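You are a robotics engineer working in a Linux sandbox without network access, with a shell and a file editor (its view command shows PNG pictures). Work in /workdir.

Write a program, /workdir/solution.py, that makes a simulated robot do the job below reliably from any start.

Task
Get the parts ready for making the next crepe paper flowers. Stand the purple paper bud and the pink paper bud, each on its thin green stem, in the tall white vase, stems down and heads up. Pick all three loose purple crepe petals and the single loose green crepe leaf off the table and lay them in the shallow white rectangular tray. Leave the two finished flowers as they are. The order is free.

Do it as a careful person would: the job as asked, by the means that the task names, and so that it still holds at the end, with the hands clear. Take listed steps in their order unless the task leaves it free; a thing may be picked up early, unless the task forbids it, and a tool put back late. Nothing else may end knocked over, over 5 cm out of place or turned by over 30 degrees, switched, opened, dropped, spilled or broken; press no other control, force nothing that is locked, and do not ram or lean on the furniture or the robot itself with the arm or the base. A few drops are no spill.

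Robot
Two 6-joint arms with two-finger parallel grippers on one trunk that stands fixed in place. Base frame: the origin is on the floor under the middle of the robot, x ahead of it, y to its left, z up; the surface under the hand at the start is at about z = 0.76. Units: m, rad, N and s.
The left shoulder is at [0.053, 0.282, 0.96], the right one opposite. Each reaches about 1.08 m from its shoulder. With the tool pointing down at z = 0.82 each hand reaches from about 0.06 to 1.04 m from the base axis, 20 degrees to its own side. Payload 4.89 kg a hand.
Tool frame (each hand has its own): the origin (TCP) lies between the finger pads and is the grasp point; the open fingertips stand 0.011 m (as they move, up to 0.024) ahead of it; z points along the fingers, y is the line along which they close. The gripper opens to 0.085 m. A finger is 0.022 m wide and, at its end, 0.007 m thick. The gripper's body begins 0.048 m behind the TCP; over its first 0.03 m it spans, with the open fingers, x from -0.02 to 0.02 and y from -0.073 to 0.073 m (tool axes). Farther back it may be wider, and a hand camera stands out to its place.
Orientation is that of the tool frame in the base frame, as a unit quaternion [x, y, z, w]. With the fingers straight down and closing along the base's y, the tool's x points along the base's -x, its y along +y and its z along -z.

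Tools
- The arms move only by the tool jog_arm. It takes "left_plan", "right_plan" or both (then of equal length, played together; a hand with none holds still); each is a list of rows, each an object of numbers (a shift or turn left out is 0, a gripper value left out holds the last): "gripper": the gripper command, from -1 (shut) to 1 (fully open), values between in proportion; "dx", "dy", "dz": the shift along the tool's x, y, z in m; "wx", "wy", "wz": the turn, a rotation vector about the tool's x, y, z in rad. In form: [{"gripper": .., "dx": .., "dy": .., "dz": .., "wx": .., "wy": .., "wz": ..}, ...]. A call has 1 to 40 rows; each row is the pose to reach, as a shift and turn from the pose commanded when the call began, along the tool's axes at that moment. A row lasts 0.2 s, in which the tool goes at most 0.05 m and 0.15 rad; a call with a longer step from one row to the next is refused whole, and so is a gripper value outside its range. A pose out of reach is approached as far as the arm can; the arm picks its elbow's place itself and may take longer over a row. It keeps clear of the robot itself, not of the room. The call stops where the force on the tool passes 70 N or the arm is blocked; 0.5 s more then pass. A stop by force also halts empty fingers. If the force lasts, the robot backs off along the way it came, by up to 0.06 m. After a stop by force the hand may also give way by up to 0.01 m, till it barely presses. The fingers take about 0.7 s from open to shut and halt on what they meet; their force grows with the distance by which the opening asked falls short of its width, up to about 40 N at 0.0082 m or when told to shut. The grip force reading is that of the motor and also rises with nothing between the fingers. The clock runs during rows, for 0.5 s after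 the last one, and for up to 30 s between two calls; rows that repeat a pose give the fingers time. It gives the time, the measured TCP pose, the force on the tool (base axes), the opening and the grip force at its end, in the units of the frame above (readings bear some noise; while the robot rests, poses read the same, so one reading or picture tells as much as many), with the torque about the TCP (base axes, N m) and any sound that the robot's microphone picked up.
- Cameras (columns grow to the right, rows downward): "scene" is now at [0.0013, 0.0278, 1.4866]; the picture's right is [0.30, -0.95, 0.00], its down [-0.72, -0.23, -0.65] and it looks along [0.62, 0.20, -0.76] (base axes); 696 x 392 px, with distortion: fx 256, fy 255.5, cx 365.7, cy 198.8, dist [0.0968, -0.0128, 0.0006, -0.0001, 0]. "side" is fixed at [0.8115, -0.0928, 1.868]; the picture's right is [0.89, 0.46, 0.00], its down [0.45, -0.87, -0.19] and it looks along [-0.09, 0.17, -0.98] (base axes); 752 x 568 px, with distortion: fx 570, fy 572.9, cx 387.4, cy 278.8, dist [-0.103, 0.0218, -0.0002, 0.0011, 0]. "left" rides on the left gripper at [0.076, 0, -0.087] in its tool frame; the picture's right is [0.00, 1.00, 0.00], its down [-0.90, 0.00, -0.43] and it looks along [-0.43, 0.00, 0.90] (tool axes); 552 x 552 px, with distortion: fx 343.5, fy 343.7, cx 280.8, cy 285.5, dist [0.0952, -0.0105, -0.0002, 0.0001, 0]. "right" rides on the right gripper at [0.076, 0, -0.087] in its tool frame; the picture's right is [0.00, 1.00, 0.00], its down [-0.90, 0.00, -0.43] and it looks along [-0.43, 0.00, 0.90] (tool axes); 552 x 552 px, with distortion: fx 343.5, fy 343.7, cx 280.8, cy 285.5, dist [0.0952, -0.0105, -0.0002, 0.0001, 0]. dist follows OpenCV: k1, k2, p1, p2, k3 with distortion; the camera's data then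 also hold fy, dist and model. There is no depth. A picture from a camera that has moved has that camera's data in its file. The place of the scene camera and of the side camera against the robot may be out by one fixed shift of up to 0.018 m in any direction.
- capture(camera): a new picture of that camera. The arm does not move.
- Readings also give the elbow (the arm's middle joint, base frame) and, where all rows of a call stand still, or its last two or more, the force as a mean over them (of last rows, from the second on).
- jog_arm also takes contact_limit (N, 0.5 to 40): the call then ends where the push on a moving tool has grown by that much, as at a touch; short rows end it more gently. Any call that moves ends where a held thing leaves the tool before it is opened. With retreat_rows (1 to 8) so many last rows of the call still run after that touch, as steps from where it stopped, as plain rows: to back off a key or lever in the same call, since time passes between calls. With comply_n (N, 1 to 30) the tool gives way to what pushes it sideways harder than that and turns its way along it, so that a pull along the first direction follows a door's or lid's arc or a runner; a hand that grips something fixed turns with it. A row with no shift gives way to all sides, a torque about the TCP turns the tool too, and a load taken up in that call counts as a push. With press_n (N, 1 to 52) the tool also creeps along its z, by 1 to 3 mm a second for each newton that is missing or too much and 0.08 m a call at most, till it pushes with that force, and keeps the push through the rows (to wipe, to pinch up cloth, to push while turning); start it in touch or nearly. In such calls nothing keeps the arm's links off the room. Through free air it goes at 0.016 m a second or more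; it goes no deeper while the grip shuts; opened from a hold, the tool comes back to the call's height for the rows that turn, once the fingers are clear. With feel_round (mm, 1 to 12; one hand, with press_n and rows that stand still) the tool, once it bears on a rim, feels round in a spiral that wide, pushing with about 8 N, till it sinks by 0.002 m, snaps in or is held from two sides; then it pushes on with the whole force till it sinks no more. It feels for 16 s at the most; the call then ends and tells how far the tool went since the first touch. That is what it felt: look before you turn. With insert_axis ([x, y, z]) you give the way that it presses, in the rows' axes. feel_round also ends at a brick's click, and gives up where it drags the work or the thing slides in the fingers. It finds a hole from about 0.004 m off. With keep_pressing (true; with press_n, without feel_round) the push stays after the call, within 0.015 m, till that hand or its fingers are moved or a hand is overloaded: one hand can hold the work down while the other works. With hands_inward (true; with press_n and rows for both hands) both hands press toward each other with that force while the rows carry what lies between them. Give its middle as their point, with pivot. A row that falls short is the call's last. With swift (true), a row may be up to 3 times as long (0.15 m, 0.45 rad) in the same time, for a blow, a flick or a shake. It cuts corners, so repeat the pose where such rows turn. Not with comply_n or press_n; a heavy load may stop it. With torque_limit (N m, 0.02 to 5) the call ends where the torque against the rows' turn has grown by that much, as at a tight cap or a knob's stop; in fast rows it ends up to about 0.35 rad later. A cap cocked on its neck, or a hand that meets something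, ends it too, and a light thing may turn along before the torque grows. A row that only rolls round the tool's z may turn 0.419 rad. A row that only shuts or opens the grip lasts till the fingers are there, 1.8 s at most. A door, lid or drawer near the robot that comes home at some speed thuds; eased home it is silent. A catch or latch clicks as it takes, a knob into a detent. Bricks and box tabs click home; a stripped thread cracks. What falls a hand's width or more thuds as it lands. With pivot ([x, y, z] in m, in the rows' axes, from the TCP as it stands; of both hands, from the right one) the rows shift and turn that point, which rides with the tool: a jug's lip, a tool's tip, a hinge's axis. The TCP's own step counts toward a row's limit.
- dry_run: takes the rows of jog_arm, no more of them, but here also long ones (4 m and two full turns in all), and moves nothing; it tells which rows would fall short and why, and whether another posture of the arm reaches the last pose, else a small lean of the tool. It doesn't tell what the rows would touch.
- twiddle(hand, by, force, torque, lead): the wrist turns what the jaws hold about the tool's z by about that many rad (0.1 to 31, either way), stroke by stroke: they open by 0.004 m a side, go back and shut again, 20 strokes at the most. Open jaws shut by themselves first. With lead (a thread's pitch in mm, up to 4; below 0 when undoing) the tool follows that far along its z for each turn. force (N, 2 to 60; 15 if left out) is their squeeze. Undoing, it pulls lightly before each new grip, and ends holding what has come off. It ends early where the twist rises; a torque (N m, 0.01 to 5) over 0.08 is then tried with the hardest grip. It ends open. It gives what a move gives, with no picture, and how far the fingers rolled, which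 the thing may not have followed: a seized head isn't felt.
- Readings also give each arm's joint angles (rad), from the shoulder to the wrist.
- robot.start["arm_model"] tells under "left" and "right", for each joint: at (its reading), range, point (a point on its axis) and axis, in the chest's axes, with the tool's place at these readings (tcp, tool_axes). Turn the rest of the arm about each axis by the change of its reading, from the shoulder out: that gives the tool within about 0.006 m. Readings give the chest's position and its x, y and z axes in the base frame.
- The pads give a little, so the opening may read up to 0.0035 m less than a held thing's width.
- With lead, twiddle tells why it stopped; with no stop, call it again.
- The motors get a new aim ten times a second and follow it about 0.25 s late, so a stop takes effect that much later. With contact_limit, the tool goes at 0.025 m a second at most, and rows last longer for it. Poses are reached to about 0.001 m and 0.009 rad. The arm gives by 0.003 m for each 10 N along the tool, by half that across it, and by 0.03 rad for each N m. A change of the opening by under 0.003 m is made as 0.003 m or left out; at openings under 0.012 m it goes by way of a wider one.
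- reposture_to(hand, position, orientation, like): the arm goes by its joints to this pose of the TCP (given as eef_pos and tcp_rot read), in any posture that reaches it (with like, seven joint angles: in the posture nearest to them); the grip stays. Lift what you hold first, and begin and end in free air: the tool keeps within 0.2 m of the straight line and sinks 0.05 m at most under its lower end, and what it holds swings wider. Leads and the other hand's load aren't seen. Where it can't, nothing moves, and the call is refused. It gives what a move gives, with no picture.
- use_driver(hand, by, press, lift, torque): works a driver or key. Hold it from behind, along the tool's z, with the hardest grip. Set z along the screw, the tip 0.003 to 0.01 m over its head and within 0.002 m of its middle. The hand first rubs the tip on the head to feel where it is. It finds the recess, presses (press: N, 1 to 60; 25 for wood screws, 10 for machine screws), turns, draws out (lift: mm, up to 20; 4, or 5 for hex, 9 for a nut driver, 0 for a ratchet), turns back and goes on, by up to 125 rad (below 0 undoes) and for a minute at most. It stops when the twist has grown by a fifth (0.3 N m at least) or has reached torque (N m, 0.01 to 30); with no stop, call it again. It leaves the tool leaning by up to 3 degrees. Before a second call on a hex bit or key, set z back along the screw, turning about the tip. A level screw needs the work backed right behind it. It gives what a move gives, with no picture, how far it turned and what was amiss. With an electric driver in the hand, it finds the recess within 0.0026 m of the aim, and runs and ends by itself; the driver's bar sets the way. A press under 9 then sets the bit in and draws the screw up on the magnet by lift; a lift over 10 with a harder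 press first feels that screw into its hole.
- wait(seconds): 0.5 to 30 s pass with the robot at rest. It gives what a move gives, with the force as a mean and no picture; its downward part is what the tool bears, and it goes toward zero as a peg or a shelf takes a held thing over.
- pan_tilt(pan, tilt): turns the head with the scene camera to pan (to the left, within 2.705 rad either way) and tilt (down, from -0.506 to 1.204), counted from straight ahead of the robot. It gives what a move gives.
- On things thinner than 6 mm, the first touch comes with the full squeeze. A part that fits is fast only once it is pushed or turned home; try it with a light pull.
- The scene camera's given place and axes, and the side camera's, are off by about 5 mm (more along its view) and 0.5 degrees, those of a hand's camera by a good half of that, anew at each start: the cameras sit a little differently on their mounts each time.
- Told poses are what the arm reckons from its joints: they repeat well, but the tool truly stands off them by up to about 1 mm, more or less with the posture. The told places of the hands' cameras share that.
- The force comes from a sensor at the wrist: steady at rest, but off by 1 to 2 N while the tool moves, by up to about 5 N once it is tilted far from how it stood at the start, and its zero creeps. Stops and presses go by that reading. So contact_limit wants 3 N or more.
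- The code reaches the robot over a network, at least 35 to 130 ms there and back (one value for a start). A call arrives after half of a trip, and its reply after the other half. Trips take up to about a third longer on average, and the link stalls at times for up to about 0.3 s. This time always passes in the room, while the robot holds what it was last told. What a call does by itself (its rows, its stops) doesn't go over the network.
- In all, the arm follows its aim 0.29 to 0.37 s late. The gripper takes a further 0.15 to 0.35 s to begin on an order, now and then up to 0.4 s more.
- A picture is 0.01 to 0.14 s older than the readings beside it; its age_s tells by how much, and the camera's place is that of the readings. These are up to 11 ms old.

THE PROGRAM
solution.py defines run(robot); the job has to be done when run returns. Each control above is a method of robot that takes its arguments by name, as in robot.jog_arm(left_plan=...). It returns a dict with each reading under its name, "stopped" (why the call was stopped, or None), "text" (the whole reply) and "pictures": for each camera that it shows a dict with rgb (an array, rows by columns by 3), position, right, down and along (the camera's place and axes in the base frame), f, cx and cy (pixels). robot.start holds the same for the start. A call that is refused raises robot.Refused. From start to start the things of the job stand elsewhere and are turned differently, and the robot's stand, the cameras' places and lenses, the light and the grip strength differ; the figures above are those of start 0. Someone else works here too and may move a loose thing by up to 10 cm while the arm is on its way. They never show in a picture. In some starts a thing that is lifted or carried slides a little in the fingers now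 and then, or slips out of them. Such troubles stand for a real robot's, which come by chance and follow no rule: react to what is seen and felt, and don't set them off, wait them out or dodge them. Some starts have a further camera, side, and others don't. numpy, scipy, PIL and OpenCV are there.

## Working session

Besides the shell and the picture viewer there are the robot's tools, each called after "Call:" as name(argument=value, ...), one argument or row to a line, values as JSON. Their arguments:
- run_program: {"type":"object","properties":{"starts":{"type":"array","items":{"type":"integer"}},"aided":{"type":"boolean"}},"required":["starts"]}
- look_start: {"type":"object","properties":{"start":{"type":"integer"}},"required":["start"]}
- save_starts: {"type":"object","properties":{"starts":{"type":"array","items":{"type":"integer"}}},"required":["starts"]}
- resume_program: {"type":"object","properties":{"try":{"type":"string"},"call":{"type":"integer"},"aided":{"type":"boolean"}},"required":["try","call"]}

Start 0 reads:
t: 0.0
left_eef_pos: [0.567, 0.26, 1.1814]
left_tcp_rot: [0.0, 1.0, 0.0, 0.0]
left_contact_force: [0.0, 0.0, 0.0]
left_moment: [0.0, 0.0, 0.0]
left_finger_gap: 0.0853
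left_finger_force: 0.0
left_joint angles: [0.051, 0.056, 0.0, 1.414, 1.471, 1.571, 0.051]
left_elbow: [0.084, 0.4119, 1.3841]
right_eef_pos: [0.4564, -0.1309, 1.2065]
right_tcp_rot: [0.0, 1.0, 0.0, 0.001]
right_contact_force: [0.0, 0.0, 0.0]
right_moment: [0.0, 0.0, 0.0]
right_finger_gap: 0.0853
right_finger_force: 0.0
right_joint angles: [0.354, -0.037, 0.0, 1.443, 1.408, 1.571, 0.354]
right_elbow: [0.0431, -0.4191, 1.385]
chest position: [-0.0001, -0.0, 0.9599]
chest axes: [[1.0, 0.0, 0.0], [0.0, 1.0, 0.0], [0.0, 0.0, 1.0]]
head pan, tilt: [0.307, 0.862]
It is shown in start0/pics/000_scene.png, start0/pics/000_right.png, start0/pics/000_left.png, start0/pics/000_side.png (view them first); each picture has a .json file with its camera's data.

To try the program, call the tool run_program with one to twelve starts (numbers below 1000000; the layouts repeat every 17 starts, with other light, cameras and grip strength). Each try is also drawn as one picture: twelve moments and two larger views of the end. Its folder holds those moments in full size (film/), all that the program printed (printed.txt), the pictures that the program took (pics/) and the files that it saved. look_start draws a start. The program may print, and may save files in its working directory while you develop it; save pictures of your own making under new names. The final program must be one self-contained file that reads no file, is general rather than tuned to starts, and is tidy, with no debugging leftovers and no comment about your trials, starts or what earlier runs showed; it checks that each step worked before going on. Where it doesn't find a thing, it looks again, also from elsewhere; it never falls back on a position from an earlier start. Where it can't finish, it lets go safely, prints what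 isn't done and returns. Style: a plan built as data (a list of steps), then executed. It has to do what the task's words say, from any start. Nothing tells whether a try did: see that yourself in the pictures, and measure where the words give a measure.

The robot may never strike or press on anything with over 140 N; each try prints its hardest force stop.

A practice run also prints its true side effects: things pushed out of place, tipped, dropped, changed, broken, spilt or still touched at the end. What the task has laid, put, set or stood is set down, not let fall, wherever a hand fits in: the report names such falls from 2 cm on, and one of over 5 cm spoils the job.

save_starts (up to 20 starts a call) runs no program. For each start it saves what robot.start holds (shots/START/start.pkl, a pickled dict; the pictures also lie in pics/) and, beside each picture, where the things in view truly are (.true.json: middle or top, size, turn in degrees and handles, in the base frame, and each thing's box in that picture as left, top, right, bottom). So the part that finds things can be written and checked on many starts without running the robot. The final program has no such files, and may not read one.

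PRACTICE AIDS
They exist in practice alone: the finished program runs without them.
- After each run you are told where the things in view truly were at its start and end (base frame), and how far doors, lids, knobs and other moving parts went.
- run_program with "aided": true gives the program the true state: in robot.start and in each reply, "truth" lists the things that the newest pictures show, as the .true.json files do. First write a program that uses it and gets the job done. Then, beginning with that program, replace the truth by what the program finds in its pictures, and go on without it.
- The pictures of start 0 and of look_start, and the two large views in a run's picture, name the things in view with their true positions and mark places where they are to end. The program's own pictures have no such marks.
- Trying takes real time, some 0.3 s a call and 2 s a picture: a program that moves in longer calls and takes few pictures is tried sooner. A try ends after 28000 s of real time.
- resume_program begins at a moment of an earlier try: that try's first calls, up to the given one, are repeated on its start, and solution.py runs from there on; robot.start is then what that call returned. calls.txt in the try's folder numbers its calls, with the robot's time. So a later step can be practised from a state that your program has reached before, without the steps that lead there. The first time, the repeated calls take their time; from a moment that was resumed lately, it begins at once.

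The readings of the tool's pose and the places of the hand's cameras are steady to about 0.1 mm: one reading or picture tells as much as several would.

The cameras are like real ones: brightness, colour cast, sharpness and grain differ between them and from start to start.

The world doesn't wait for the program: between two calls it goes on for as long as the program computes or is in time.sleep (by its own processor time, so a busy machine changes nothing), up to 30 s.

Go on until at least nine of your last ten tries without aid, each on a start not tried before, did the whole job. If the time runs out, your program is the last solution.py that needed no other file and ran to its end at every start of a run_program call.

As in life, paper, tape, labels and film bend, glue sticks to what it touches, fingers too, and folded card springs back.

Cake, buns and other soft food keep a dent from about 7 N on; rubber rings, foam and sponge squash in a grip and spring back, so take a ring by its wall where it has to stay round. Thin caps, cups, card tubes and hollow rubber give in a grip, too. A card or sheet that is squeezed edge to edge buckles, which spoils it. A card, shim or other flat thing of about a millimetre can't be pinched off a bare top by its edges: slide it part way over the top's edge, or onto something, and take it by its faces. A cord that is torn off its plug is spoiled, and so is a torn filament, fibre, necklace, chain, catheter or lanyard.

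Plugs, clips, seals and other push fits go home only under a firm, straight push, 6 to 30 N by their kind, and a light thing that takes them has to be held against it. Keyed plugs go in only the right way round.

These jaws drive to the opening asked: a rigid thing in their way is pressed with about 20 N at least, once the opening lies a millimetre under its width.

```bash
cd /workdir; ls -laR . | head -50; cat start0/pics/*.json; nproc; python3 -V
```

```text
.:
total 16
drwxr-xr-x  4 agent agent 4096 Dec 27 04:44 .
drwxr-xr-x 22 root  root  4096 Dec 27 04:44 ..
drwxr-xr-x  2 agent agent 4096 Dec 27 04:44 pics
drwxr-xr-x  3 agent agent 4096 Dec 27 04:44 start0

./pics:
total 8
drwxr-xr-x 2 agent agent 4096 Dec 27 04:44 .
drwxr-xr-x 4 agent agent 4096 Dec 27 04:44 ..

./start0:
total 12
drwxr-xr-x 3 agent agent 4096 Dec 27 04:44 .
drwxr-xr-x 4 agent agent 4096 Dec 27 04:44 ..
drwxr-xr-x 2 agent agent 4096 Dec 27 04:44 pics

./start0/pics:
total 1848
drwxr-xr-x 2 agent agent   4096 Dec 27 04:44 .
drwxr-xr-x 3 agent agent   4096 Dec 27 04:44 ..
-rw-r--r-- 1 agent agent    272 Jan  1  1970 000_left.json
-rw-r--r-- 1 agent agent 368945 Jan  1  1970 000_left.png
-rw-r--r-- 1 agent agent    273 Jan  1  1970 000_right.json
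-rw-r--r-- 1 agent agent 431744 Jan  1  1970 000_right.png
-rw-r--r-- 1 agent agent    277 Jan  1  1970 000_scene.json
-rw-r--r-- 1 agent agent 366013 Jan  1  1970 000_scene.png
-rw-r--r-- 1 agent agent    271 Jan  1  1970 000_side.json
-rw-r--r-- 1 agent agent 691344 Jan  1  1970 000_side.png
{"position": [0.4887, 0.2592, 1.269], "right": [-0.0, 1.0, -0.0005], "down": [0.9028, 0.0002, 0.4301], "along": [0.4301, -0.0004, -0.9028], "f": 343.5, "cx": 280.8, "cy": 285.5, "fy": 343.7, "dist": [0.0952, -0.0105, -0.0002, 0.0001, 0], "model": "radial", "age_s": 0.037}{"position": [0.38, -0.1312, 1.2914], "right": [0.0007, 1.0, -0.0001], "down": [0.9024, -0.0006, 0.431], "along": [0.431, -0.0005, -0.9024], "f": 343.5, "cx": 280.8, "cy": 285.5, "fy": 343.7, "dist": [0.0952, -0.0105, -0.0002, 0.0001, 0], "model": "radial", "age_s": 0.051}{"position": [0.0013, 0.0278, 1.4866], "right": [0.3032, -0.9529, 0.0], "down": [-0.7231, -0.2301, -0.6514], "along": [0.6207, 0.1975, -0.7588], "f": 256.0, "cx": 365.7, "cy": 198.8, "fy": 255.5, "dist": [0.0968, -0.0128, 0.0006, -0.0001, 0], "model": "radial", "age_s": 0.021}{"position": [0.8115, -0.0928, 1.868], "right": [0.89, 0.456, 0.0], "down": [0.4477, -0.8738, -0.1899], "along": [-0.0866, 0.169, -0.9818], "f": 570.0, "cx": 387.4, "cy": 278.8, "fy": 572.9, "dist": [-0.103, 0.0218, -0.0002, 0.0011, 0], "model": "radial", "age_s": 0.071}2
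Python 3.13.15
```

View /workdir/start0/pics/000_scene.png

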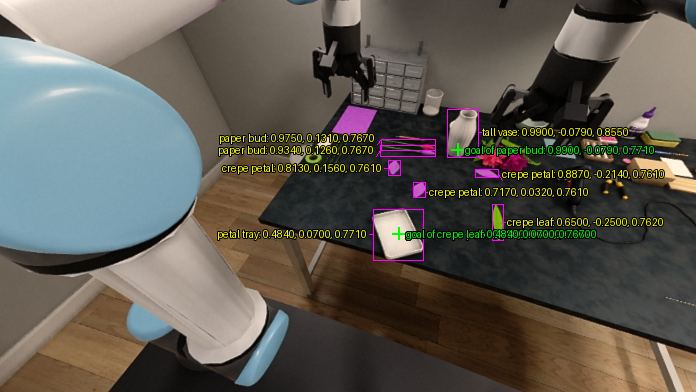

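View /workdir/start0/pics/000_right.png

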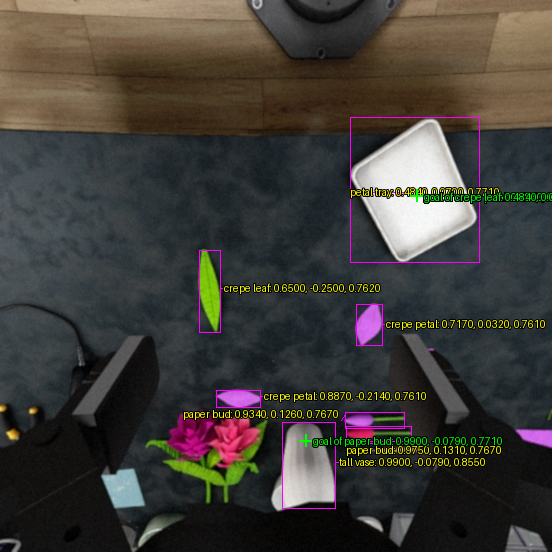

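View /workdir/start0/pics/000_left.png

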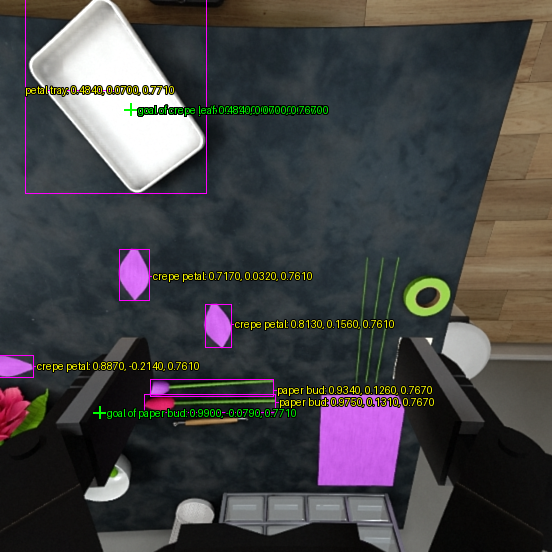

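View /workdir/start0/pics/000_side.png

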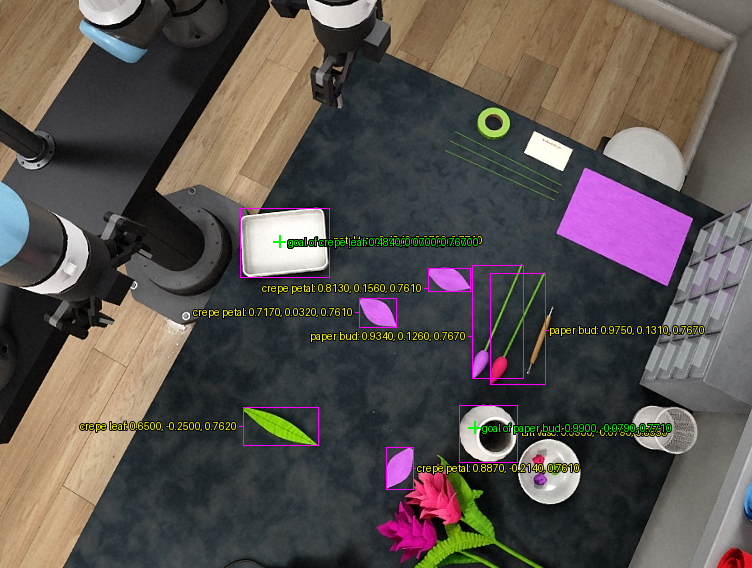

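Call:
save_starts(
  starts=[0,1,2,3,4,5,6,7,8,9,10,11,12,13,14,15,16],
)

```text
shots/0: start.pkl, pics/000_scene.true.json, pics/000_right.true.json, pics/000_left.true.json, pics/000_side.true.json
shots/1: start.pkl, pics/000_scene.true.json, pics/000_right.true.json, pics/000_left.true.json, pics/000_side.true.json
shots/2: start.pkl, pics/000_scene.true.json, pics/000_right.true.json, pics/000_left.true.json, pics/000_side.true.json
shots/3: start.pkl, pics/000_scene.true.json, pics/000_right.true.json, pics/000_left.true.json, pics/000_side.true.json
shots/4: start.pkl, pics/000_scene.true.json, pics/000_right.true.json, pics/000_left.true.json, pics/000_side.true.json
shots/5: start.pkl, pics/000_scene.true.json, pics/000_right.true.json, pics/000_left.true.json, pics/000_side.true.json
shots/6: start.pkl, pics/000_scene.true.json, pics/000_right.true.json, pics/000_left.true.json, pics/000_side.true.json
shots/7: start.pkl, pics/000_scene.true.json, pics/000_right.true.json, pics/000_left.true.json, pics/000_side.true.json
shots/8: start.pkl, pics/000_scene.true.json, pics/000_right.true.json, pics/000_left.true.json, pics/000_side.true.json
shots/9: start.pkl, pics/000_scene.true.json, pics/000_right.true.json, pics/000_left.true.json, pics/000_side.true.json
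shots/10: start.pkl, pics/000_scene.true.json, pics/000_right.true.json, pics/000_left.true.json, pics/000_side.true.json
shots/11: start.pkl, pics/000_scene.true.json, pics/000_right.true.json, pics/000_left.true.json, pics/000_side.true.json
shots/12: start.pkl, pics/000_scene.true.json, pics/000_right.true.json, pics/000_left.true.json, pics/000_side.true.json
shots/13: start.pkl, pics/000_scene.true.json, pics/000_right.true.json, pics/000_left.true.json, pics/000_side.true.json
shots/14: start.pkl, pics/000_scene.true.json, pics/000_right.true.json, pics/000_left.true.json, pics/000_side.true.json
shots/15: start.pkl, pics/000_scene.true.json, pics/000_right.true.json, pics/000_left.true.json, pics/000_side.true.json
shots/16: start.pkl, pics/000_scene.true.json, pics/000_right.true.json, pics/000_left.true.json, pics/000_side.true.json
```

```bash
cd /workdir; ls shots/0 shots/0/pics; cat shots/0/pics/000_side.true.json; echo; python3 -c "
import pickle,numpy as np
s=pickle.load(open('shots/0/start.pkl','rb'))
for k,v in s.items():
    if k=='pictures':
        for c,p in v.items(): print(c,{a:(b.shape if hasattr(b,'shape') and b.ndim==3 else b) for a,b in p.items()})
    else: print(k,repr(v))
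"
```

```text
shots/0:
pics
start.pkl

shots/0/pics:
000_left.json
000_left.png
000_left.true.json
000_right.json
000_right.png
000_right.true.json
000_scene.json
000_scene.png
000_scene.true.json
000_side.json
000_side.png
000_side.true.json
{"time_s": 0.0, "things": [{"name": "paper bud", "centre": [0.934, 0.126, 0.767], "size": [0.247, 0.024, 0.021], "yaw": -88.0, "tilt": 2, "foot_top_z": [0.752, 0.782], "box": [472, 265, 523, 378]}, {"name": "tall vase", "centre": [0.99, -0.079, 0.855], "size": [0.095, 0.097, 0.19], "yaw": -103.0, "tilt": 0, "foot_top_z": [0.76, 0.95], "box": [459, 405, 517, 462]}, {"name": "paper bud", "centre": [0.975, 0.131, 0.767], "size": [0.247, 0.024, 0.021], "yaw": -91.0, "tilt": 2, "foot_top_z": [0.752, 0.782], "box": [490, 273, 545, 384]}, {"name": "crepe petal", "centre": [0.887, -0.214, 0.761], "corners": [[0.897, -0.171, 0.76], [0.887, -0.17, 0.76], [0.882, -0.258, 0.76], [0.884, -0.258, 0.76]], "top_z": 0.763, "own_corners": [[0.874, -0.189, 0.762], [0.868, -0.229, 0.762], [0.903, -0.233, 0.762], [0.905, -0.192, 0.762]], "lies_open": 1.0, "box": [386, 447, 413, 489]}, {"name": "petal tray", "centre": [0.484, 0.07, 0.771], "size": [0.17, 0.125, 0.022], "yaw": -147.0, "tilt": 0, "foot_top_z": [0.76, 0.782], "box": [240, 208, 329, 277]}, {"name": "crepe petal", "centre": [0.717, 0.032, 0.761], "corners": [[0.761, 0.025, 0.76], [0.674, 0.045, 0.76], [0.673, 0.035, 0.76], [0.76, 0.023, 0.76]], "top_z": 0.763, "own_corners": [[0.691, 0.021, 0.762], [0.731, 0.011, 0.762], [0.737, 0.047, 0.762], [0.696, 0.052, 0.761]], "lies_open": 1.0, "box": [359, 298, 396, 327]}, {"name": "crepe petal", "centre": [0.813, 0.156, 0.761], "corners": [[0.857, 0.159, 0.76], [0.857, 0.161, 0.76], [0.769, 0.157, 0.76], [0.769, 0.147, 0.76]], "top_z": 0.763, "own_corners":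 [[0.791, 0.138, 0.762], [0.831, 0.14, 0.762], [0.828, 0.175, 0.762], [0.788, 0.17, 0.761]], "lies_open": 1.0, "box": [428, 268, 470, 291]}, {"name": "crepe leaf", "centre": [0.65, -0.25, 0.762], "corners": [[0.73, -0.248, 0.76], [0.73, -0.247, 0.761], [0.57, -0.249, 0.762], [0.57, -0.257, 0.76]], "top_z": 0.768, "own_corners": [[0.607, -0.264, 0.76], [0.681, -0.263, 0.76], [0.68, -0.236, 0.766], [0.607, -0.24, 0.766]], "lies_open": 1.0, "box": [243, 407, 318, 445]}]}
stopped None
text 't: 0.0\nleft_eef_pos: [0.567, 0.26, 1.1814]\nleft_tcp_rot: [0.0, 1.0, 0.0, 0.0]\nleft_contact_force: [0.0, 0.0, 0.0]\nleft_moment: [0.0, 0.0, 0.0]\nleft_finger_gap: 0.0853\nleft_finger_force: 0.0\nleft_joint angles: [0.051, 0.056, 0.0, 1.414, 1.471, 1.571, 0.051]\nleft_elbow: [0.084, 0.4119, 1.3841]\nright_eef_pos: [0.4564, -0.1309, 1.2065]\nright_tcp_rot: [0.0, 1.0, 0.0, 0.001]\nright_contact_force: [0.0, 0.0, 0.0]\nright_moment: [0.0, 0.0, 0.0]\nright_finger_gap: 0.0853\nright_finger_force: 0.0\nright_joint angles: [0.354, -0.037, 0.0, 1.443, 1.408, 1.571, 0.354]\nright_elbow: [0.0431, -0.4191, 1.385]\nchest position: [-0.0001, -0.0, 0.9599]\nchest axes: [[1.0, 0.0, 0.0], [0.0, 1.0, 0.0], [0.0, 0.0, 1.0]]\nhead pan, tilt: [0.307, 0.862]'
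t 0.0
left_eef_pos [0.567, 0.26, 1.1814]
left_tcp_rot [0.0, 1.0, 0.0, 0.0]
left_contact_force [0.0, 0.0, 0.0]
left_moment [0.0, 0.0, 0.0]
left_finger_gap 0.0853
left_finger_force 0.0
left_joint angles [0.051, 0.056, 0.0, 1.414, 1.471, 1.571, 0.051]
left_elbow [0.084, 0.4119, 1.3841]
right_eef_pos [0.4564, -0.1309, 1.2065]
right_tcp_rot [0.0, 1.0, 0.0, 0.001]
right_contact_force [0.0, 0.0, 0.0]
right_moment [0.0, 0.0, 0.0]
right_finger_gap 0.0853
right_finger_force 0.0
right_joint angles [0.354, -0.037, 0.0, 1.443, 1.408, 1.571, 0.354]
right_elbow [0.0431, -0.4191, 1.385]
chest position [-0.0001, -0.0, 0.9599]
chest axes [[1.0, 0.0, 0.0], [0.0, 1.0, 0.0], [0.0, 0.0, 1.0]]
head pan, tilt [0.307, 0.862]
scene {'position': array([1.3000e-03, 2.7800e-02, 1.4866e+00]), 'right': array([ 0.3032, -0.9529,  0.    ]), 'down': array([-0.7231, -0.2301, -0.6514]), 'along': array([ 0.6207,  0.1975, -0.7588]), 'f': 256.0, 'cx': 365.7, 'cy': 198.8, 'fy': 255.5, 'dist': array([ 0.0968, -0.0128,  0.0006, -0.0001,  0.    ]), 'model': 'radial', 'age_s': 0.021, 'rgb': (392, 696, 3)}
right {'position': array([ 0.38  , -0.1312,  1.2914]), 'right': array([ 7.e-04,  1.e+00, -1.e-04]), 'down': array([ 9.024e-01, -6.000e-04,  4.310e-01]), 'along': array([ 4.310e-01, -5.000e-04, -9.024e-01]), 'f': 343.5, 'cx': 280.8, 'cy': 285.5, 'fy': 343.7, 'dist': array([ 0.0952, -0.0105, -0.0002,  0.0001,  0.    ]), 'model': 'radial', 'age_s': 0.051, 'rgb': (552, 552, 3)}
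left {'position': array([0.4887, 0.2592, 1.269 ]), 'right': array([-0.e+00,  1.e+00, -5.e-04]), 'down': array([9.028e-01, 2.000e-04, 4.301e-01]), 'along': array([ 4.301e-01, -4.000e-04, -9.028e-01]), 'f': 343.5, 'cx': 280.8, 'cy': 285.5, 'fy': 343.7, 'dist': array([ 0.0952, -0.0105, -0.0002,  0.0001,  0.    ]), 'model': 'radial', 'age_s': 0.037, 'rgb': (552, 552, 3)}
side {'position': array([ 0.8115, -0.0928,  1.868 ]), 'right': array([0.89 , 0.456, 0.   ]), 'down': array([ 0.4477, -0.8738, -0.1899]), 'along': array([-0.0866,  0.169 , -0.9818]), 'f': 570.0, 'cx': 387.4, 'cy': 278.8, 'fy': 572.9, 'dist': array([-0.103 ,  0.0218, -0.0002,  0.0011,  0.    ]), 'model': 'radial', 'age_s': 0.071, 'rgb': (568, 752, 3)}
arm_model {'left': {'at': [0.05079, 0.05672, 0.0, 1.41424, 1.47149, 1.57062, 0.05131], 'range': [[-2.96706, 2.96706], [-1.65806, 1.95477], [0.0, 0.0], [0.03491, 2.86234], [-1.15192, 4.76475], [-2.96706, 2.96706], [-3.05433, 3.05433]], 'point': [[0.06, 0.42, 0.0], [0.053, 0.2822, 0.0], [0.053, 0.2822, 0.0], [0.0837, 0.4118, 0.4243], [0.4732, 0.392, 0.4634], [0.4668, 0.2651, 0.4634], [0.5667, 0.26, 0.3635]], 'axis': [[0.0, 0.0, -1.0], [0.0508, 0.9987, 0.0], [0.0, 0.0, 0.0], [0.0508, 0.9987, 0.0], [-0.0508, -0.9987, 0.0], [0.9987, -0.0508, 0.0006], [-0.0006, 0.0002, 1.0]], 'slides': [False, False, False, False, False, False, False], 'tcp': [0.5668, 0.26, 0.2214], 'tool_axes': [[-1.0, -0.0006, -0.0006], [-0.0006, 1.0, -0.0002], [0.0006, -0.0002, -1.0]]}, 'right': {'at': [0.35395, -0.03595, 0.0, 1.44356, 1.409, 1.57097, 0.35413], 'range': [[-2.96706, 2.96706], [-1.65806, 1.95477], [0.0, 0.0], [0.03491, 2.86234], [-1.15192, 4.76475], [-2.96706, 2.96706], [-3.05433, 3.05433]], 'point': [[0.06, -0.42, 0.0], [0.0122, -0.2906, 0.0], [0.0122, -0.2906, 0.0], [0.0432, -0.4187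, 0.4247], [0.4061, -0.2846, 0.4884], [0.362, -0.1655, 0.4884], [0.456, -0.1308, 0.3886]], 'axis': [[0.0, 0.0, 1.0], [-0.3467, 0.938, 0.0], [0.0, 0.0, 0.0], [-0.3467, 0.938, 0.0], [0.3467, -0.938, 0.0], [-0.938, -0.3467, -0.0015], [0.0015, 0.0003, -1.0]], 'slides': [False, False, False, False, False, False, False], 'tcp': [0.4562, -0.1308, 0.2465], 'tool_axes': [[-1.0, 0.0, -0.0015], [0.0, 1.0, 0.0003], [0.0015, 0.0003, -1.0]]}}
```

```bash
cd /workdir; cat > ov.py <<'E'
import pickle,json,numpy as np,glob,cv2
for i in range(17):
    s=pickle.load(open(f'shots/{i}/start.pkl','rb'))
    th={}
    for f in glob.glob(f'shots/{i}/pics/*.true.json'):
        for t in json.load(open(f))['things']:
            th[(t['name'],tuple(t['centre']))]=t
    print('==',i,list(s['pictures']),s['left_eef_pos'],s['right_eef_pos'],s['chest position'],s['head pan, tilt'], s['left_tcp_rot'], s['right_tcp_rot'])
    for k in sorted(th):
        t=th[k]; print('   ',t['name'],t['centre'],t.get('size'),t.get('yaw'),t.get('foot_top_z'),t.get('top_z'))
E
python3 ov.py
```

```text
== 0 ['scene', 'right', 'left', 'side'] [0.567, 0.26, 1.1814] [0.4564, -0.1309, 1.2065] [-0.0001, -0.0, 0.9599] [0.307, 0.862] [0.0, 1.0, 0.0, 0.0] [0.0, 1.0, 0.0, 0.001]
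    crepe leaf [0.65, -0.25, 0.762] None None None 0.768
    crepe petal [0.717, 0.032, 0.761] None None None 0.763
    crepe petal [0.813, 0.156, 0.761] None None None 0.763
    crepe petal [0.887, -0.214, 0.761] None None None 0.763
    paper bud [0.934, 0.126, 0.767] [0.247, 0.024, 0.021] -88.0 [0.752, 0.782] None
    paper bud [0.975, 0.131, 0.767] [0.247, 0.024, 0.021] -91.0 [0.752, 0.782] None
    petal tray [0.484, 0.07, 0.771] [0.17, 0.125, 0.022] -147.0 [0.76, 0.782] None
    tall vase [0.99, -0.079, 0.855] [0.095, 0.097, 0.19] -103.0 [0.76, 0.95] None
== 1 ['scene', 'right', 'left', 'side'] [0.3667, 0.126, 1.2652] [0.5444, -0.2851, 1.2085] [0.0001, 0.0002, 0.9601] [-0.328, 0.813] [0.0, 1.0, 0.0, 0.0] [0.0, 1.0, 0.0, 0.0]
    crepe leaf [0.6, -0.4, 0.762] None None None 0.768
    crepe petal [0.667, -0.118, 0.761] None None None 0.763
    crepe petal [0.763, 0.006, 0.761] None None None 0.763
    crepe petal [0.837, -0.364, 0.761] None None None 0.763
    paper bud [0.884, -0.024, 0.767] [0.247, 0.024, 0.021] -88.0 [0.752, 0.782] None
    paper bud [0.925, -0.019, 0.767] [0.247, 0.024, 0.021] -91.0 [0.752, 0.782] None
    petal tray [0.537, 0.05, 0.771] [0.17, 0.125, 0.022] -5.0 [0.76, 0.782] None
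    tall vase [0.66, -0.251, 0.855] [0.095, 0.097, 0.19] -66.0 [0.76, 0.95] None
== 2 ['scene', 'right', 'left', 'side'] [0.5499, 0.2416, 1.1958] [0.4669, -0.3094, 1.2424] [-0.0001, -0.0001, 0.96] [-0.38, 0.798] [0.0, 1.0, 0.0, 0.0] [0.0, 1.0, 0.0, 0.0]
    crepe leaf [0.6, -0.35, 0.762] None None None 0.768
    crepe petal [0.667, -0.068, 0.761] None None None 0.763
    crepe petal [0.763, 0.056, 0.761] None None None 0.763
    crepe petal [0.837, -0.314, 0.761] None None None 0.763
    paper bud [0.884, 0.026, 0.767] [0.247, 0.024, 0.021] -88.0 [0.752, 0.782] None
    paper bud [0.925, 0.031, 0.767] [0.247, 0.024, 0.021] -91.0 [0.752, 0.782] None
    petal tray [0.475, -0.082, 0.771] [0.17, 0.125, 0.022] -18.0 [0.76, 0.782] None
    tall vase [0.735, -0.237, 0.855] [0.095, 0.097, 0.19] -89.0 [0.76, 0.95] None
== 3 ['scene', 'right', 'left', 'side'] [0.4864, 0.2787, 1.1815] [0.5592, -0.263, 1.1971] [-0.0, -0.0, 0.9599] [0.089, 0.857] [0.0, 1.0, 0.0, -0.001] [0.0, 1.0, 0.0, 0.001]
    crepe leaf [0.6, -0.3, 0.762] None None None 0.768
    crepe petal [0.667, -0.018, 0.761] None None None 0.763
    crepe petal [0.763, 0.106, 0.761] None None None 0.763
    crepe petal [0.837, -0.264, 0.761] None None None 0.763
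    paper bud [0.884, 0.076, 0.767] [0.247, 0.024, 0.021] -88.0 [0.752, 0.782] None
    paper bud [0.925, 0.081, 0.767] [0.247, 0.024, 0.021] -91.0 [0.752, 0.782] None
    petal tray [0.449, 0.13, 0.771] [0.17, 0.125, 0.022] 52.0 [0.76, 0.782] None
    tall vase [0.784, -0.054, 0.855] [0.095, 0.097, 0.19] 74.0 [0.76, 0.95] None
== 4 ['scene', 'right', 'left', 'side'] [0.4893, 0.274, 1.1737] [0.3699, -0.1175, 1.2525] [0.0001, -0.0002, 0.96] [0.127, 0.778] [0.0, 1.0, 0.0, 0.0] [0.0, 1.0, 0.0, 0.0]
    crepe leaf [0.55, -0.25, 0.762] None None None 0.768
    crepe petal [0.617, 0.032, 0.761] None None None 0.763
    crepe petal [0.713, 0.156, 0.761] None None None 0.763
    crepe petal [0.787, -0.214, 0.761] None None None 0.763
    paper bud [0.834, 0.126, 0.767] [0.247, 0.024, 0.021] -88.0 [0.752, 0.782] None
    paper bud [0.875, 0.131, 0.767] [0.247, 0.024, 0.021] -91.0 [0.752, 0.782] None
    petal tray [0.467, 0.1, 0.771] [0.17, 0.125, 0.022] -82.0 [0.76, 0.782] None
    tall vase [0.676, -0.106, 0.855] [0.095, 0.097, 0.19] -166.0 [0.76, 0.95] None
== 5 ['scene', 'right', 'left', 'side'] [0.5075, 0.3124, 1.1714] [0.3668, -0.1255, 1.2674] [-0.0001, 0.0002, 0.96] [0.354, 0.951] [0.0, 1.0, 0.0, -0.001] [0.001, 1.0, 0.0, 0.002]
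    crepe leaf [0.55, -0.2, 0.762] None None None 0.768
    crepe petal [0.617, 0.082, 0.761] None None None 0.763
    crepe petal [0.713, 0.206, 0.761] None None None 0.763
    crepe petal [0.787, -0.164, 0.761] None None None 0.763
    paper bud [0.834, 0.176, 0.767] [0.247, 0.024, 0.021] -88.0 [0.752, 0.782] None
    paper bud [0.875, 0.181, 0.767] [0.247, 0.024, 0.021] -91.0 [0.752, 0.782] None
    petal tray [0.417, 0.156, 0.771] [0.17, 0.125, 0.022] -35.0 [0.76, 0.782] None
    tall vase [0.657, -0.103, 0.855] [0.095, 0.097, 0.19] -37.0 [0.76, 0.95] None
== 6 ['scene', 'right', 'left', 'side'] [0.4944, 0.2635, 1.2216] [0.3754, -0.0983, 1.2697] [0.0001, 0.0001, 0.9599] [-0.154, 0.888] [0.001, 1.0, 0.0, 0.0] [0.0, 1.0, 0.0, 0.0]
    crepe leaf [0.65, -0.25, 0.762] None None None 0.768
    crepe petal [0.717, 0.032, 0.761] None None None 0.763
    crepe petal [0.813, 0.156, 0.761] None None None 0.763
    crepe petal [0.887, -0.214, 0.761] None None None 0.763
    paper bud [0.934, 0.126, 0.767] [0.247, 0.024, 0.021] -88.0 [0.752, 0.782] None
    paper bud [0.975, 0.131, 0.767] [0.247, 0.024, 0.021] -91.0 [0.752, 0.782] None
    petal tray [0.541, -0.017, 0.771] [0.17, 0.125, 0.022] -16.0 [0.76, 0.782] None
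    tall vase [0.768, -0.057, 0.855] [0.095, 0.097, 0.19] 60.0 [0.76, 0.95] None
== 7 ['scene', 'right', 'left', 'side'] [0.4365, 0.1847, 1.2646] [0.3693, -0.1192, 1.2585] [-0.0, 0.0, 0.9599] [0.216, 0.71] [0.0, 1.0, 0.0, 0.0] [0.0, 1.0, 0.0, 0.0]
    crepe leaf [0.65, -0.25, 0.762] None None None 0.768
    crepe petal [0.717, 0.032, 0.761] None None None 0.763
    crepe petal [0.813, 0.156, 0.761] None None None 0.763
    crepe petal [0.887, -0.214, 0.761] None None None 0.763
    paper bud [0.934, 0.126, 0.767] [0.247, 0.024, 0.021] -88.0 [0.752, 0.782] None
    paper bud [0.975, 0.131, 0.767] [0.247, 0.024, 0.021] -91.0 [0.752, 0.782] None
    petal tray [0.558, 0.065, 0.771] [0.17, 0.125, 0.022] 111.0 [0.76, 0.782] None
    tall vase [0.791, -0.155, 0.855] [0.095, 0.097, 0.19] 172.0 [0.76, 0.95] None
== 8 ['scene', 'right', 'left', 'side'] [0.4727, 0.3015, 1.2582] [0.3679, -0.1236, 1.2563] [-0.0001, -0.0001, 0.9599] [-0.14, 0.855] [0.0, 1.0, 0.0, 0.0] [-0.001, 1.0, 0.0, 0.0]
    crepe leaf [0.55, -0.25, 0.762] None None None 0.768
    crepe petal [0.617, 0.032, 0.761] None None None 0.763
    crepe petal [0.713, 0.156, 0.761] None None None 0.763
    crepe petal [0.787, -0.214, 0.761] None None None 0.763
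    paper bud [0.834, 0.126, 0.767] [0.247, 0.024, 0.021] -88.0 [0.752, 0.782] None
    paper bud [0.875, 0.131, 0.767] [0.247, 0.024, 0.021] -91.0 [0.752, 0.782] None
    petal tray [0.555, 0.212, 0.771] [0.17, 0.125, 0.022] 25.0 [0.76, 0.782] None
    tall vase [0.673, -0.144, 0.855] [0.095, 0.097, 0.19] -45.0 [0.76, 0.95] None
== 9 ['scene', 'right', 'left', 'side'] [0.3846, 0.0505, 1.2263] [0.4178, -0.2242, 1.2643] [0.0001, 0.0, 0.96] [0.058, 0.906] [0.001, 1.0, -0.001, 0.0] [0.0, 1.0, -0.001, 0.0]
    crepe leaf [0.5, -0.4, 0.762] None None None 0.768
    crepe petal [0.567, -0.118, 0.761] None None None 0.763
    crepe petal [0.663, 0.006, 0.761] None None None 0.763
    crepe petal [0.737, -0.364, 0.761] None None None 0.763
    paper bud [0.784, -0.024, 0.767] [0.247, 0.024, 0.021] -88.0 [0.752, 0.782] None
    paper bud [0.825, -0.019, 0.767] [0.247, 0.024, 0.021] -91.0 [0.752, 0.782] None
    petal tray [0.524, -0.248, 0.771] [0.17, 0.125, 0.022] -12.0 [0.76, 0.782] None
    tall vase [0.858, -0.219, 0.855] [0.095, 0.097, 0.19] 176.0 [0.76, 0.95] None
== 10 ['scene', 'right', 'left', 'side'] [0.5297, 0.1831, 1.1792] [0.493, -0.2668, 1.1611] [0.0001, -0.0, 0.9599] [-0.25, 0.862] [0.0, 1.0, 0.0, 0.0] [0.0, 1.0, 0.0, 0.0]
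    crepe leaf [0.55, -0.25, 0.762] None None None 0.768
    crepe petal [0.617, 0.032, 0.761] None None None 0.763
    crepe petal [0.713, 0.156, 0.761] None None None 0.763
    crepe petal [0.787, -0.214, 0.761] None None None 0.763
    paper bud [0.834, 0.126, 0.767] [0.247, 0.024, 0.021] -88.0 [0.752, 0.782] None
    paper bud [0.875, 0.131, 0.767] [0.247, 0.024, 0.021] -91.0 [0.752, 0.782] None
    petal tray [0.482, -0.087, 0.771] [0.17, 0.125, 0.022] 77.0 [0.76, 0.782] None
    tall vase [0.726, -0.331, 0.855] [0.095, 0.097, 0.19] -104.0 [0.76, 0.95] None
== 11 ['scene', 'right', 'left', 'side'] [0.4399, 0.1785, 1.2611] [0.5077, -0.2362, 1.2294] [0.0, -0.0001, 0.96] [-0.108, 0.723] [0.0, 1.0, 0.0, 0.0] [-0.001, 1.0, 0.001, 0.0]
    crepe leaf [0.6, -0.35, 0.762] None None None 0.768
    crepe petal [0.667, -0.068, 0.761] None None None 0.763
    crepe petal [0.763, 0.056, 0.761] None None None 0.763
    crepe petal [0.837, -0.314, 0.761] None None None 0.763
    paper bud [0.884, 0.026, 0.767] [0.247, 0.024, 0.021] -88.0 [0.752, 0.782] None
    paper bud [0.925, 0.031, 0.767] [0.247, 0.024, 0.021] -91.0 [0.752, 0.782] None
    petal tray [0.502, 0.059, 0.771] [0.17, 0.125, 0.022] 3.0 [0.76, 0.782] None
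    tall vase [0.698, -0.195, 0.855] [0.095, 0.097, 0.19] -32.0 [0.76, 0.95] None
== 12 ['scene', 'right', 'left', 'side'] [0.4458, 0.164, 1.2387] [0.5005, -0.2522, 1.167] [0.0002, 0.0002, 0.96] [-0.15, 0.803] [-0.001, 1.0, 0.0, 0.0] [0.0, 1.0, 0.0, -0.001]
    crepe leaf [0.6, -0.3, 0.762] None None None 0.768
    crepe petal [0.667, -0.018, 0.761] None None None 0.763
    crepe petal [0.763, 0.106, 0.761] None None None 0.763
    crepe petal [0.837, -0.264, 0.761] None None None 0.763
    paper bud [0.884, 0.076, 0.767] [0.247, 0.024, 0.021] -88.0 [0.752, 0.782] None
    paper bud [0.925, 0.081, 0.767] [0.247, 0.024, 0.021] -91.0 [0.752, 0.782] None
    petal tray [0.427, 0.141, 0.771] [0.17, 0.125, 0.022] 22.0 [0.76, 0.782] None
    tall vase [0.68, -0.151, 0.855] [0.095, 0.097, 0.19] 149.0 [0.76, 0.95] None
== 13 ['scene', 'right', 'left', 'side'] [0.5092, 0.2347, 1.1776] [0.4227, -0.2147, 1.2445] [-0.0, 0.0001, 0.9601] [0.136, 0.859] [0.0, 1.0, 0.0, 0.0] [0.0, 1.0, 0.0, 0.0]
    crepe leaf [0.5, -0.35, 0.762] None None None 0.768
    crepe petal [0.567, -0.068, 0.761] None None None 0.763
    crepe petal [0.663, 0.056, 0.761] None None None 0.763
    crepe petal [0.737, -0.314, 0.761] None None None 0.763
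    florist wire [0.66, 0.303, 0.761] None None None 0.761
    paper bud [0.784, 0.026, 0.767] [0.247, 0.024, 0.021] -88.0 [0.752, 0.782] None
    paper bud [0.825, 0.031, 0.767] [0.247, 0.024, 0.021] -91.0 [0.752, 0.782] None
    petal tray [0.486, 0.072, 0.771] [0.17, 0.125, 0.022] -113.0 [0.76, 0.782] None
    tall vase [0.425, -0.149, 0.855] [0.095, 0.097, 0.19] -15.0 [0.76, 0.95] None
== 14 ['scene', 'right', 'left', 'side'] [0.431, 0.1995, 1.2531] [0.4494, -0.1518, 1.2156] [0.0, 0.0001, 0.9602] [-0.377, 0.84] [0.0, 1.0, 0.0, 0.0] [0.0, 1.0, 0.0, 0.0]
    crepe leaf [0.6, -0.3, 0.762] None None None 0.768
    crepe petal [0.667, -0.018, 0.761] None None None 0.763
    crepe petal [0.763, 0.106, 0.761] None None None 0.763
    crepe petal [0.837, -0.264, 0.761] None None None 0.763
    paper bud [0.884, 0.076, 0.767] [0.247, 0.024, 0.021] -88.0 [0.752, 0.782] None
    paper bud [0.925, 0.081, 0.767] [0.247, 0.024, 0.021] -91.0 [0.752, 0.782] None
    petal tray [0.521, -0.122, 0.771] [0.17, 0.125, 0.022] -64.0 [0.76, 0.782] None
    tall vase [0.775, 0.021, 0.855] [0.095, 0.097, 0.19] 171.0 [0.76, 0.95] None
== 15 ['scene', 'right', 'left', 'side'] [0.4269, 0.207, 1.2664] [0.5086, -0.2369, 1.1818] [0.0001, 0.0, 0.9601] [-0.052, 0.85] [0.0, 1.0, -0.001, 0.001] [0.0, 1.0, 0.0, 0.0]
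    crepe leaf [0.6, -0.35, 0.762] None None None 0.768
    crepe petal [0.667, -0.068, 0.761] None None None 0.763
    crepe petal [0.763, 0.056, 0.761] None None None 0.763
    crepe petal [0.837, -0.314, 0.761] None None None 0.763
    paper bud [0.884, 0.026, 0.767] [0.247, 0.024, 0.021] -88.0 [0.752, 0.782] None
    paper bud [0.925, 0.031, 0.767] [0.247, 0.024, 0.021] -91.0 [0.752, 0.782] None
    petal tray [0.546, 0.106, 0.771] [0.17, 0.125, 0.022] -167.0 [0.76, 0.782] None
    tall vase [0.801, -0.055, 0.855] [0.095, 0.097, 0.19] -179.0 [0.76, 0.95] None
== 16 ['scene', 'right', 'left', 'side'] [0.4373, 0.1835, 1.2353] [0.5245, -0.1978, 1.1951] [-0.0, -0.0002, 0.9599] [0.18, 0.84] [-0.001, 1.0, -0.001, 0.0] [0.0, 1.0, 0.0, 0.0]
    crepe leaf [0.6, -0.35, 0.762] None None None 0.768
    crepe petal [0.667, -0.068, 0.761] None None None 0.763
    crepe petal [0.763, 0.056, 0.761] None None None 0.763
    crepe petal [0.837, -0.314, 0.761] None None None 0.763
    paper bud [0.884, 0.026, 0.767] [0.247, 0.024, 0.021] -88.0 [0.752, 0.782] None
    paper bud [0.925, 0.031, 0.767] [0.247, 0.024, 0.021] -91.0 [0.752, 0.782] None
    petal tray [0.418, 0.096, 0.771] [0.17, 0.125, 0.022] -62.0 [0.76, 0.782] None
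    tall vase [0.678, -0.233, 0.855] [0.095, 0.097, 0.19] -157.0 [0.76, 0.95] None
```

```bash
cd /workdir; cat > mont.py <<'E'
import pickle,numpy as np,cv2,sys
def mont(ims,cols):
    h=max(i.shape[0] for i in ims);w=max(i.shape[1] for i in ims)
    rows=(len(ims)+cols-1)//cols
    o=np.zeros((rows*h,cols*w,3),np.uint8)
    for k,i in enumerate(ims): o[k//cols*h:k//cols*h+i.shape[0],k%cols*w:k%cols*w+i.shape[1]]=i
    return o
if __name__=='__main__':
  for cam in ['side','scene']:
    ims=[pickle.load(open(f'shots/{i}/start.pkl','rb'))['pictures'][cam]['rgb'] for i in [1,2,4,9,13,14]]
    cv2.imwrite(f'/tmp/m_{cam}.png',mont(ims,2)[:,:,::-1])
E
python3 mont.py
```

```text
(no output)
```

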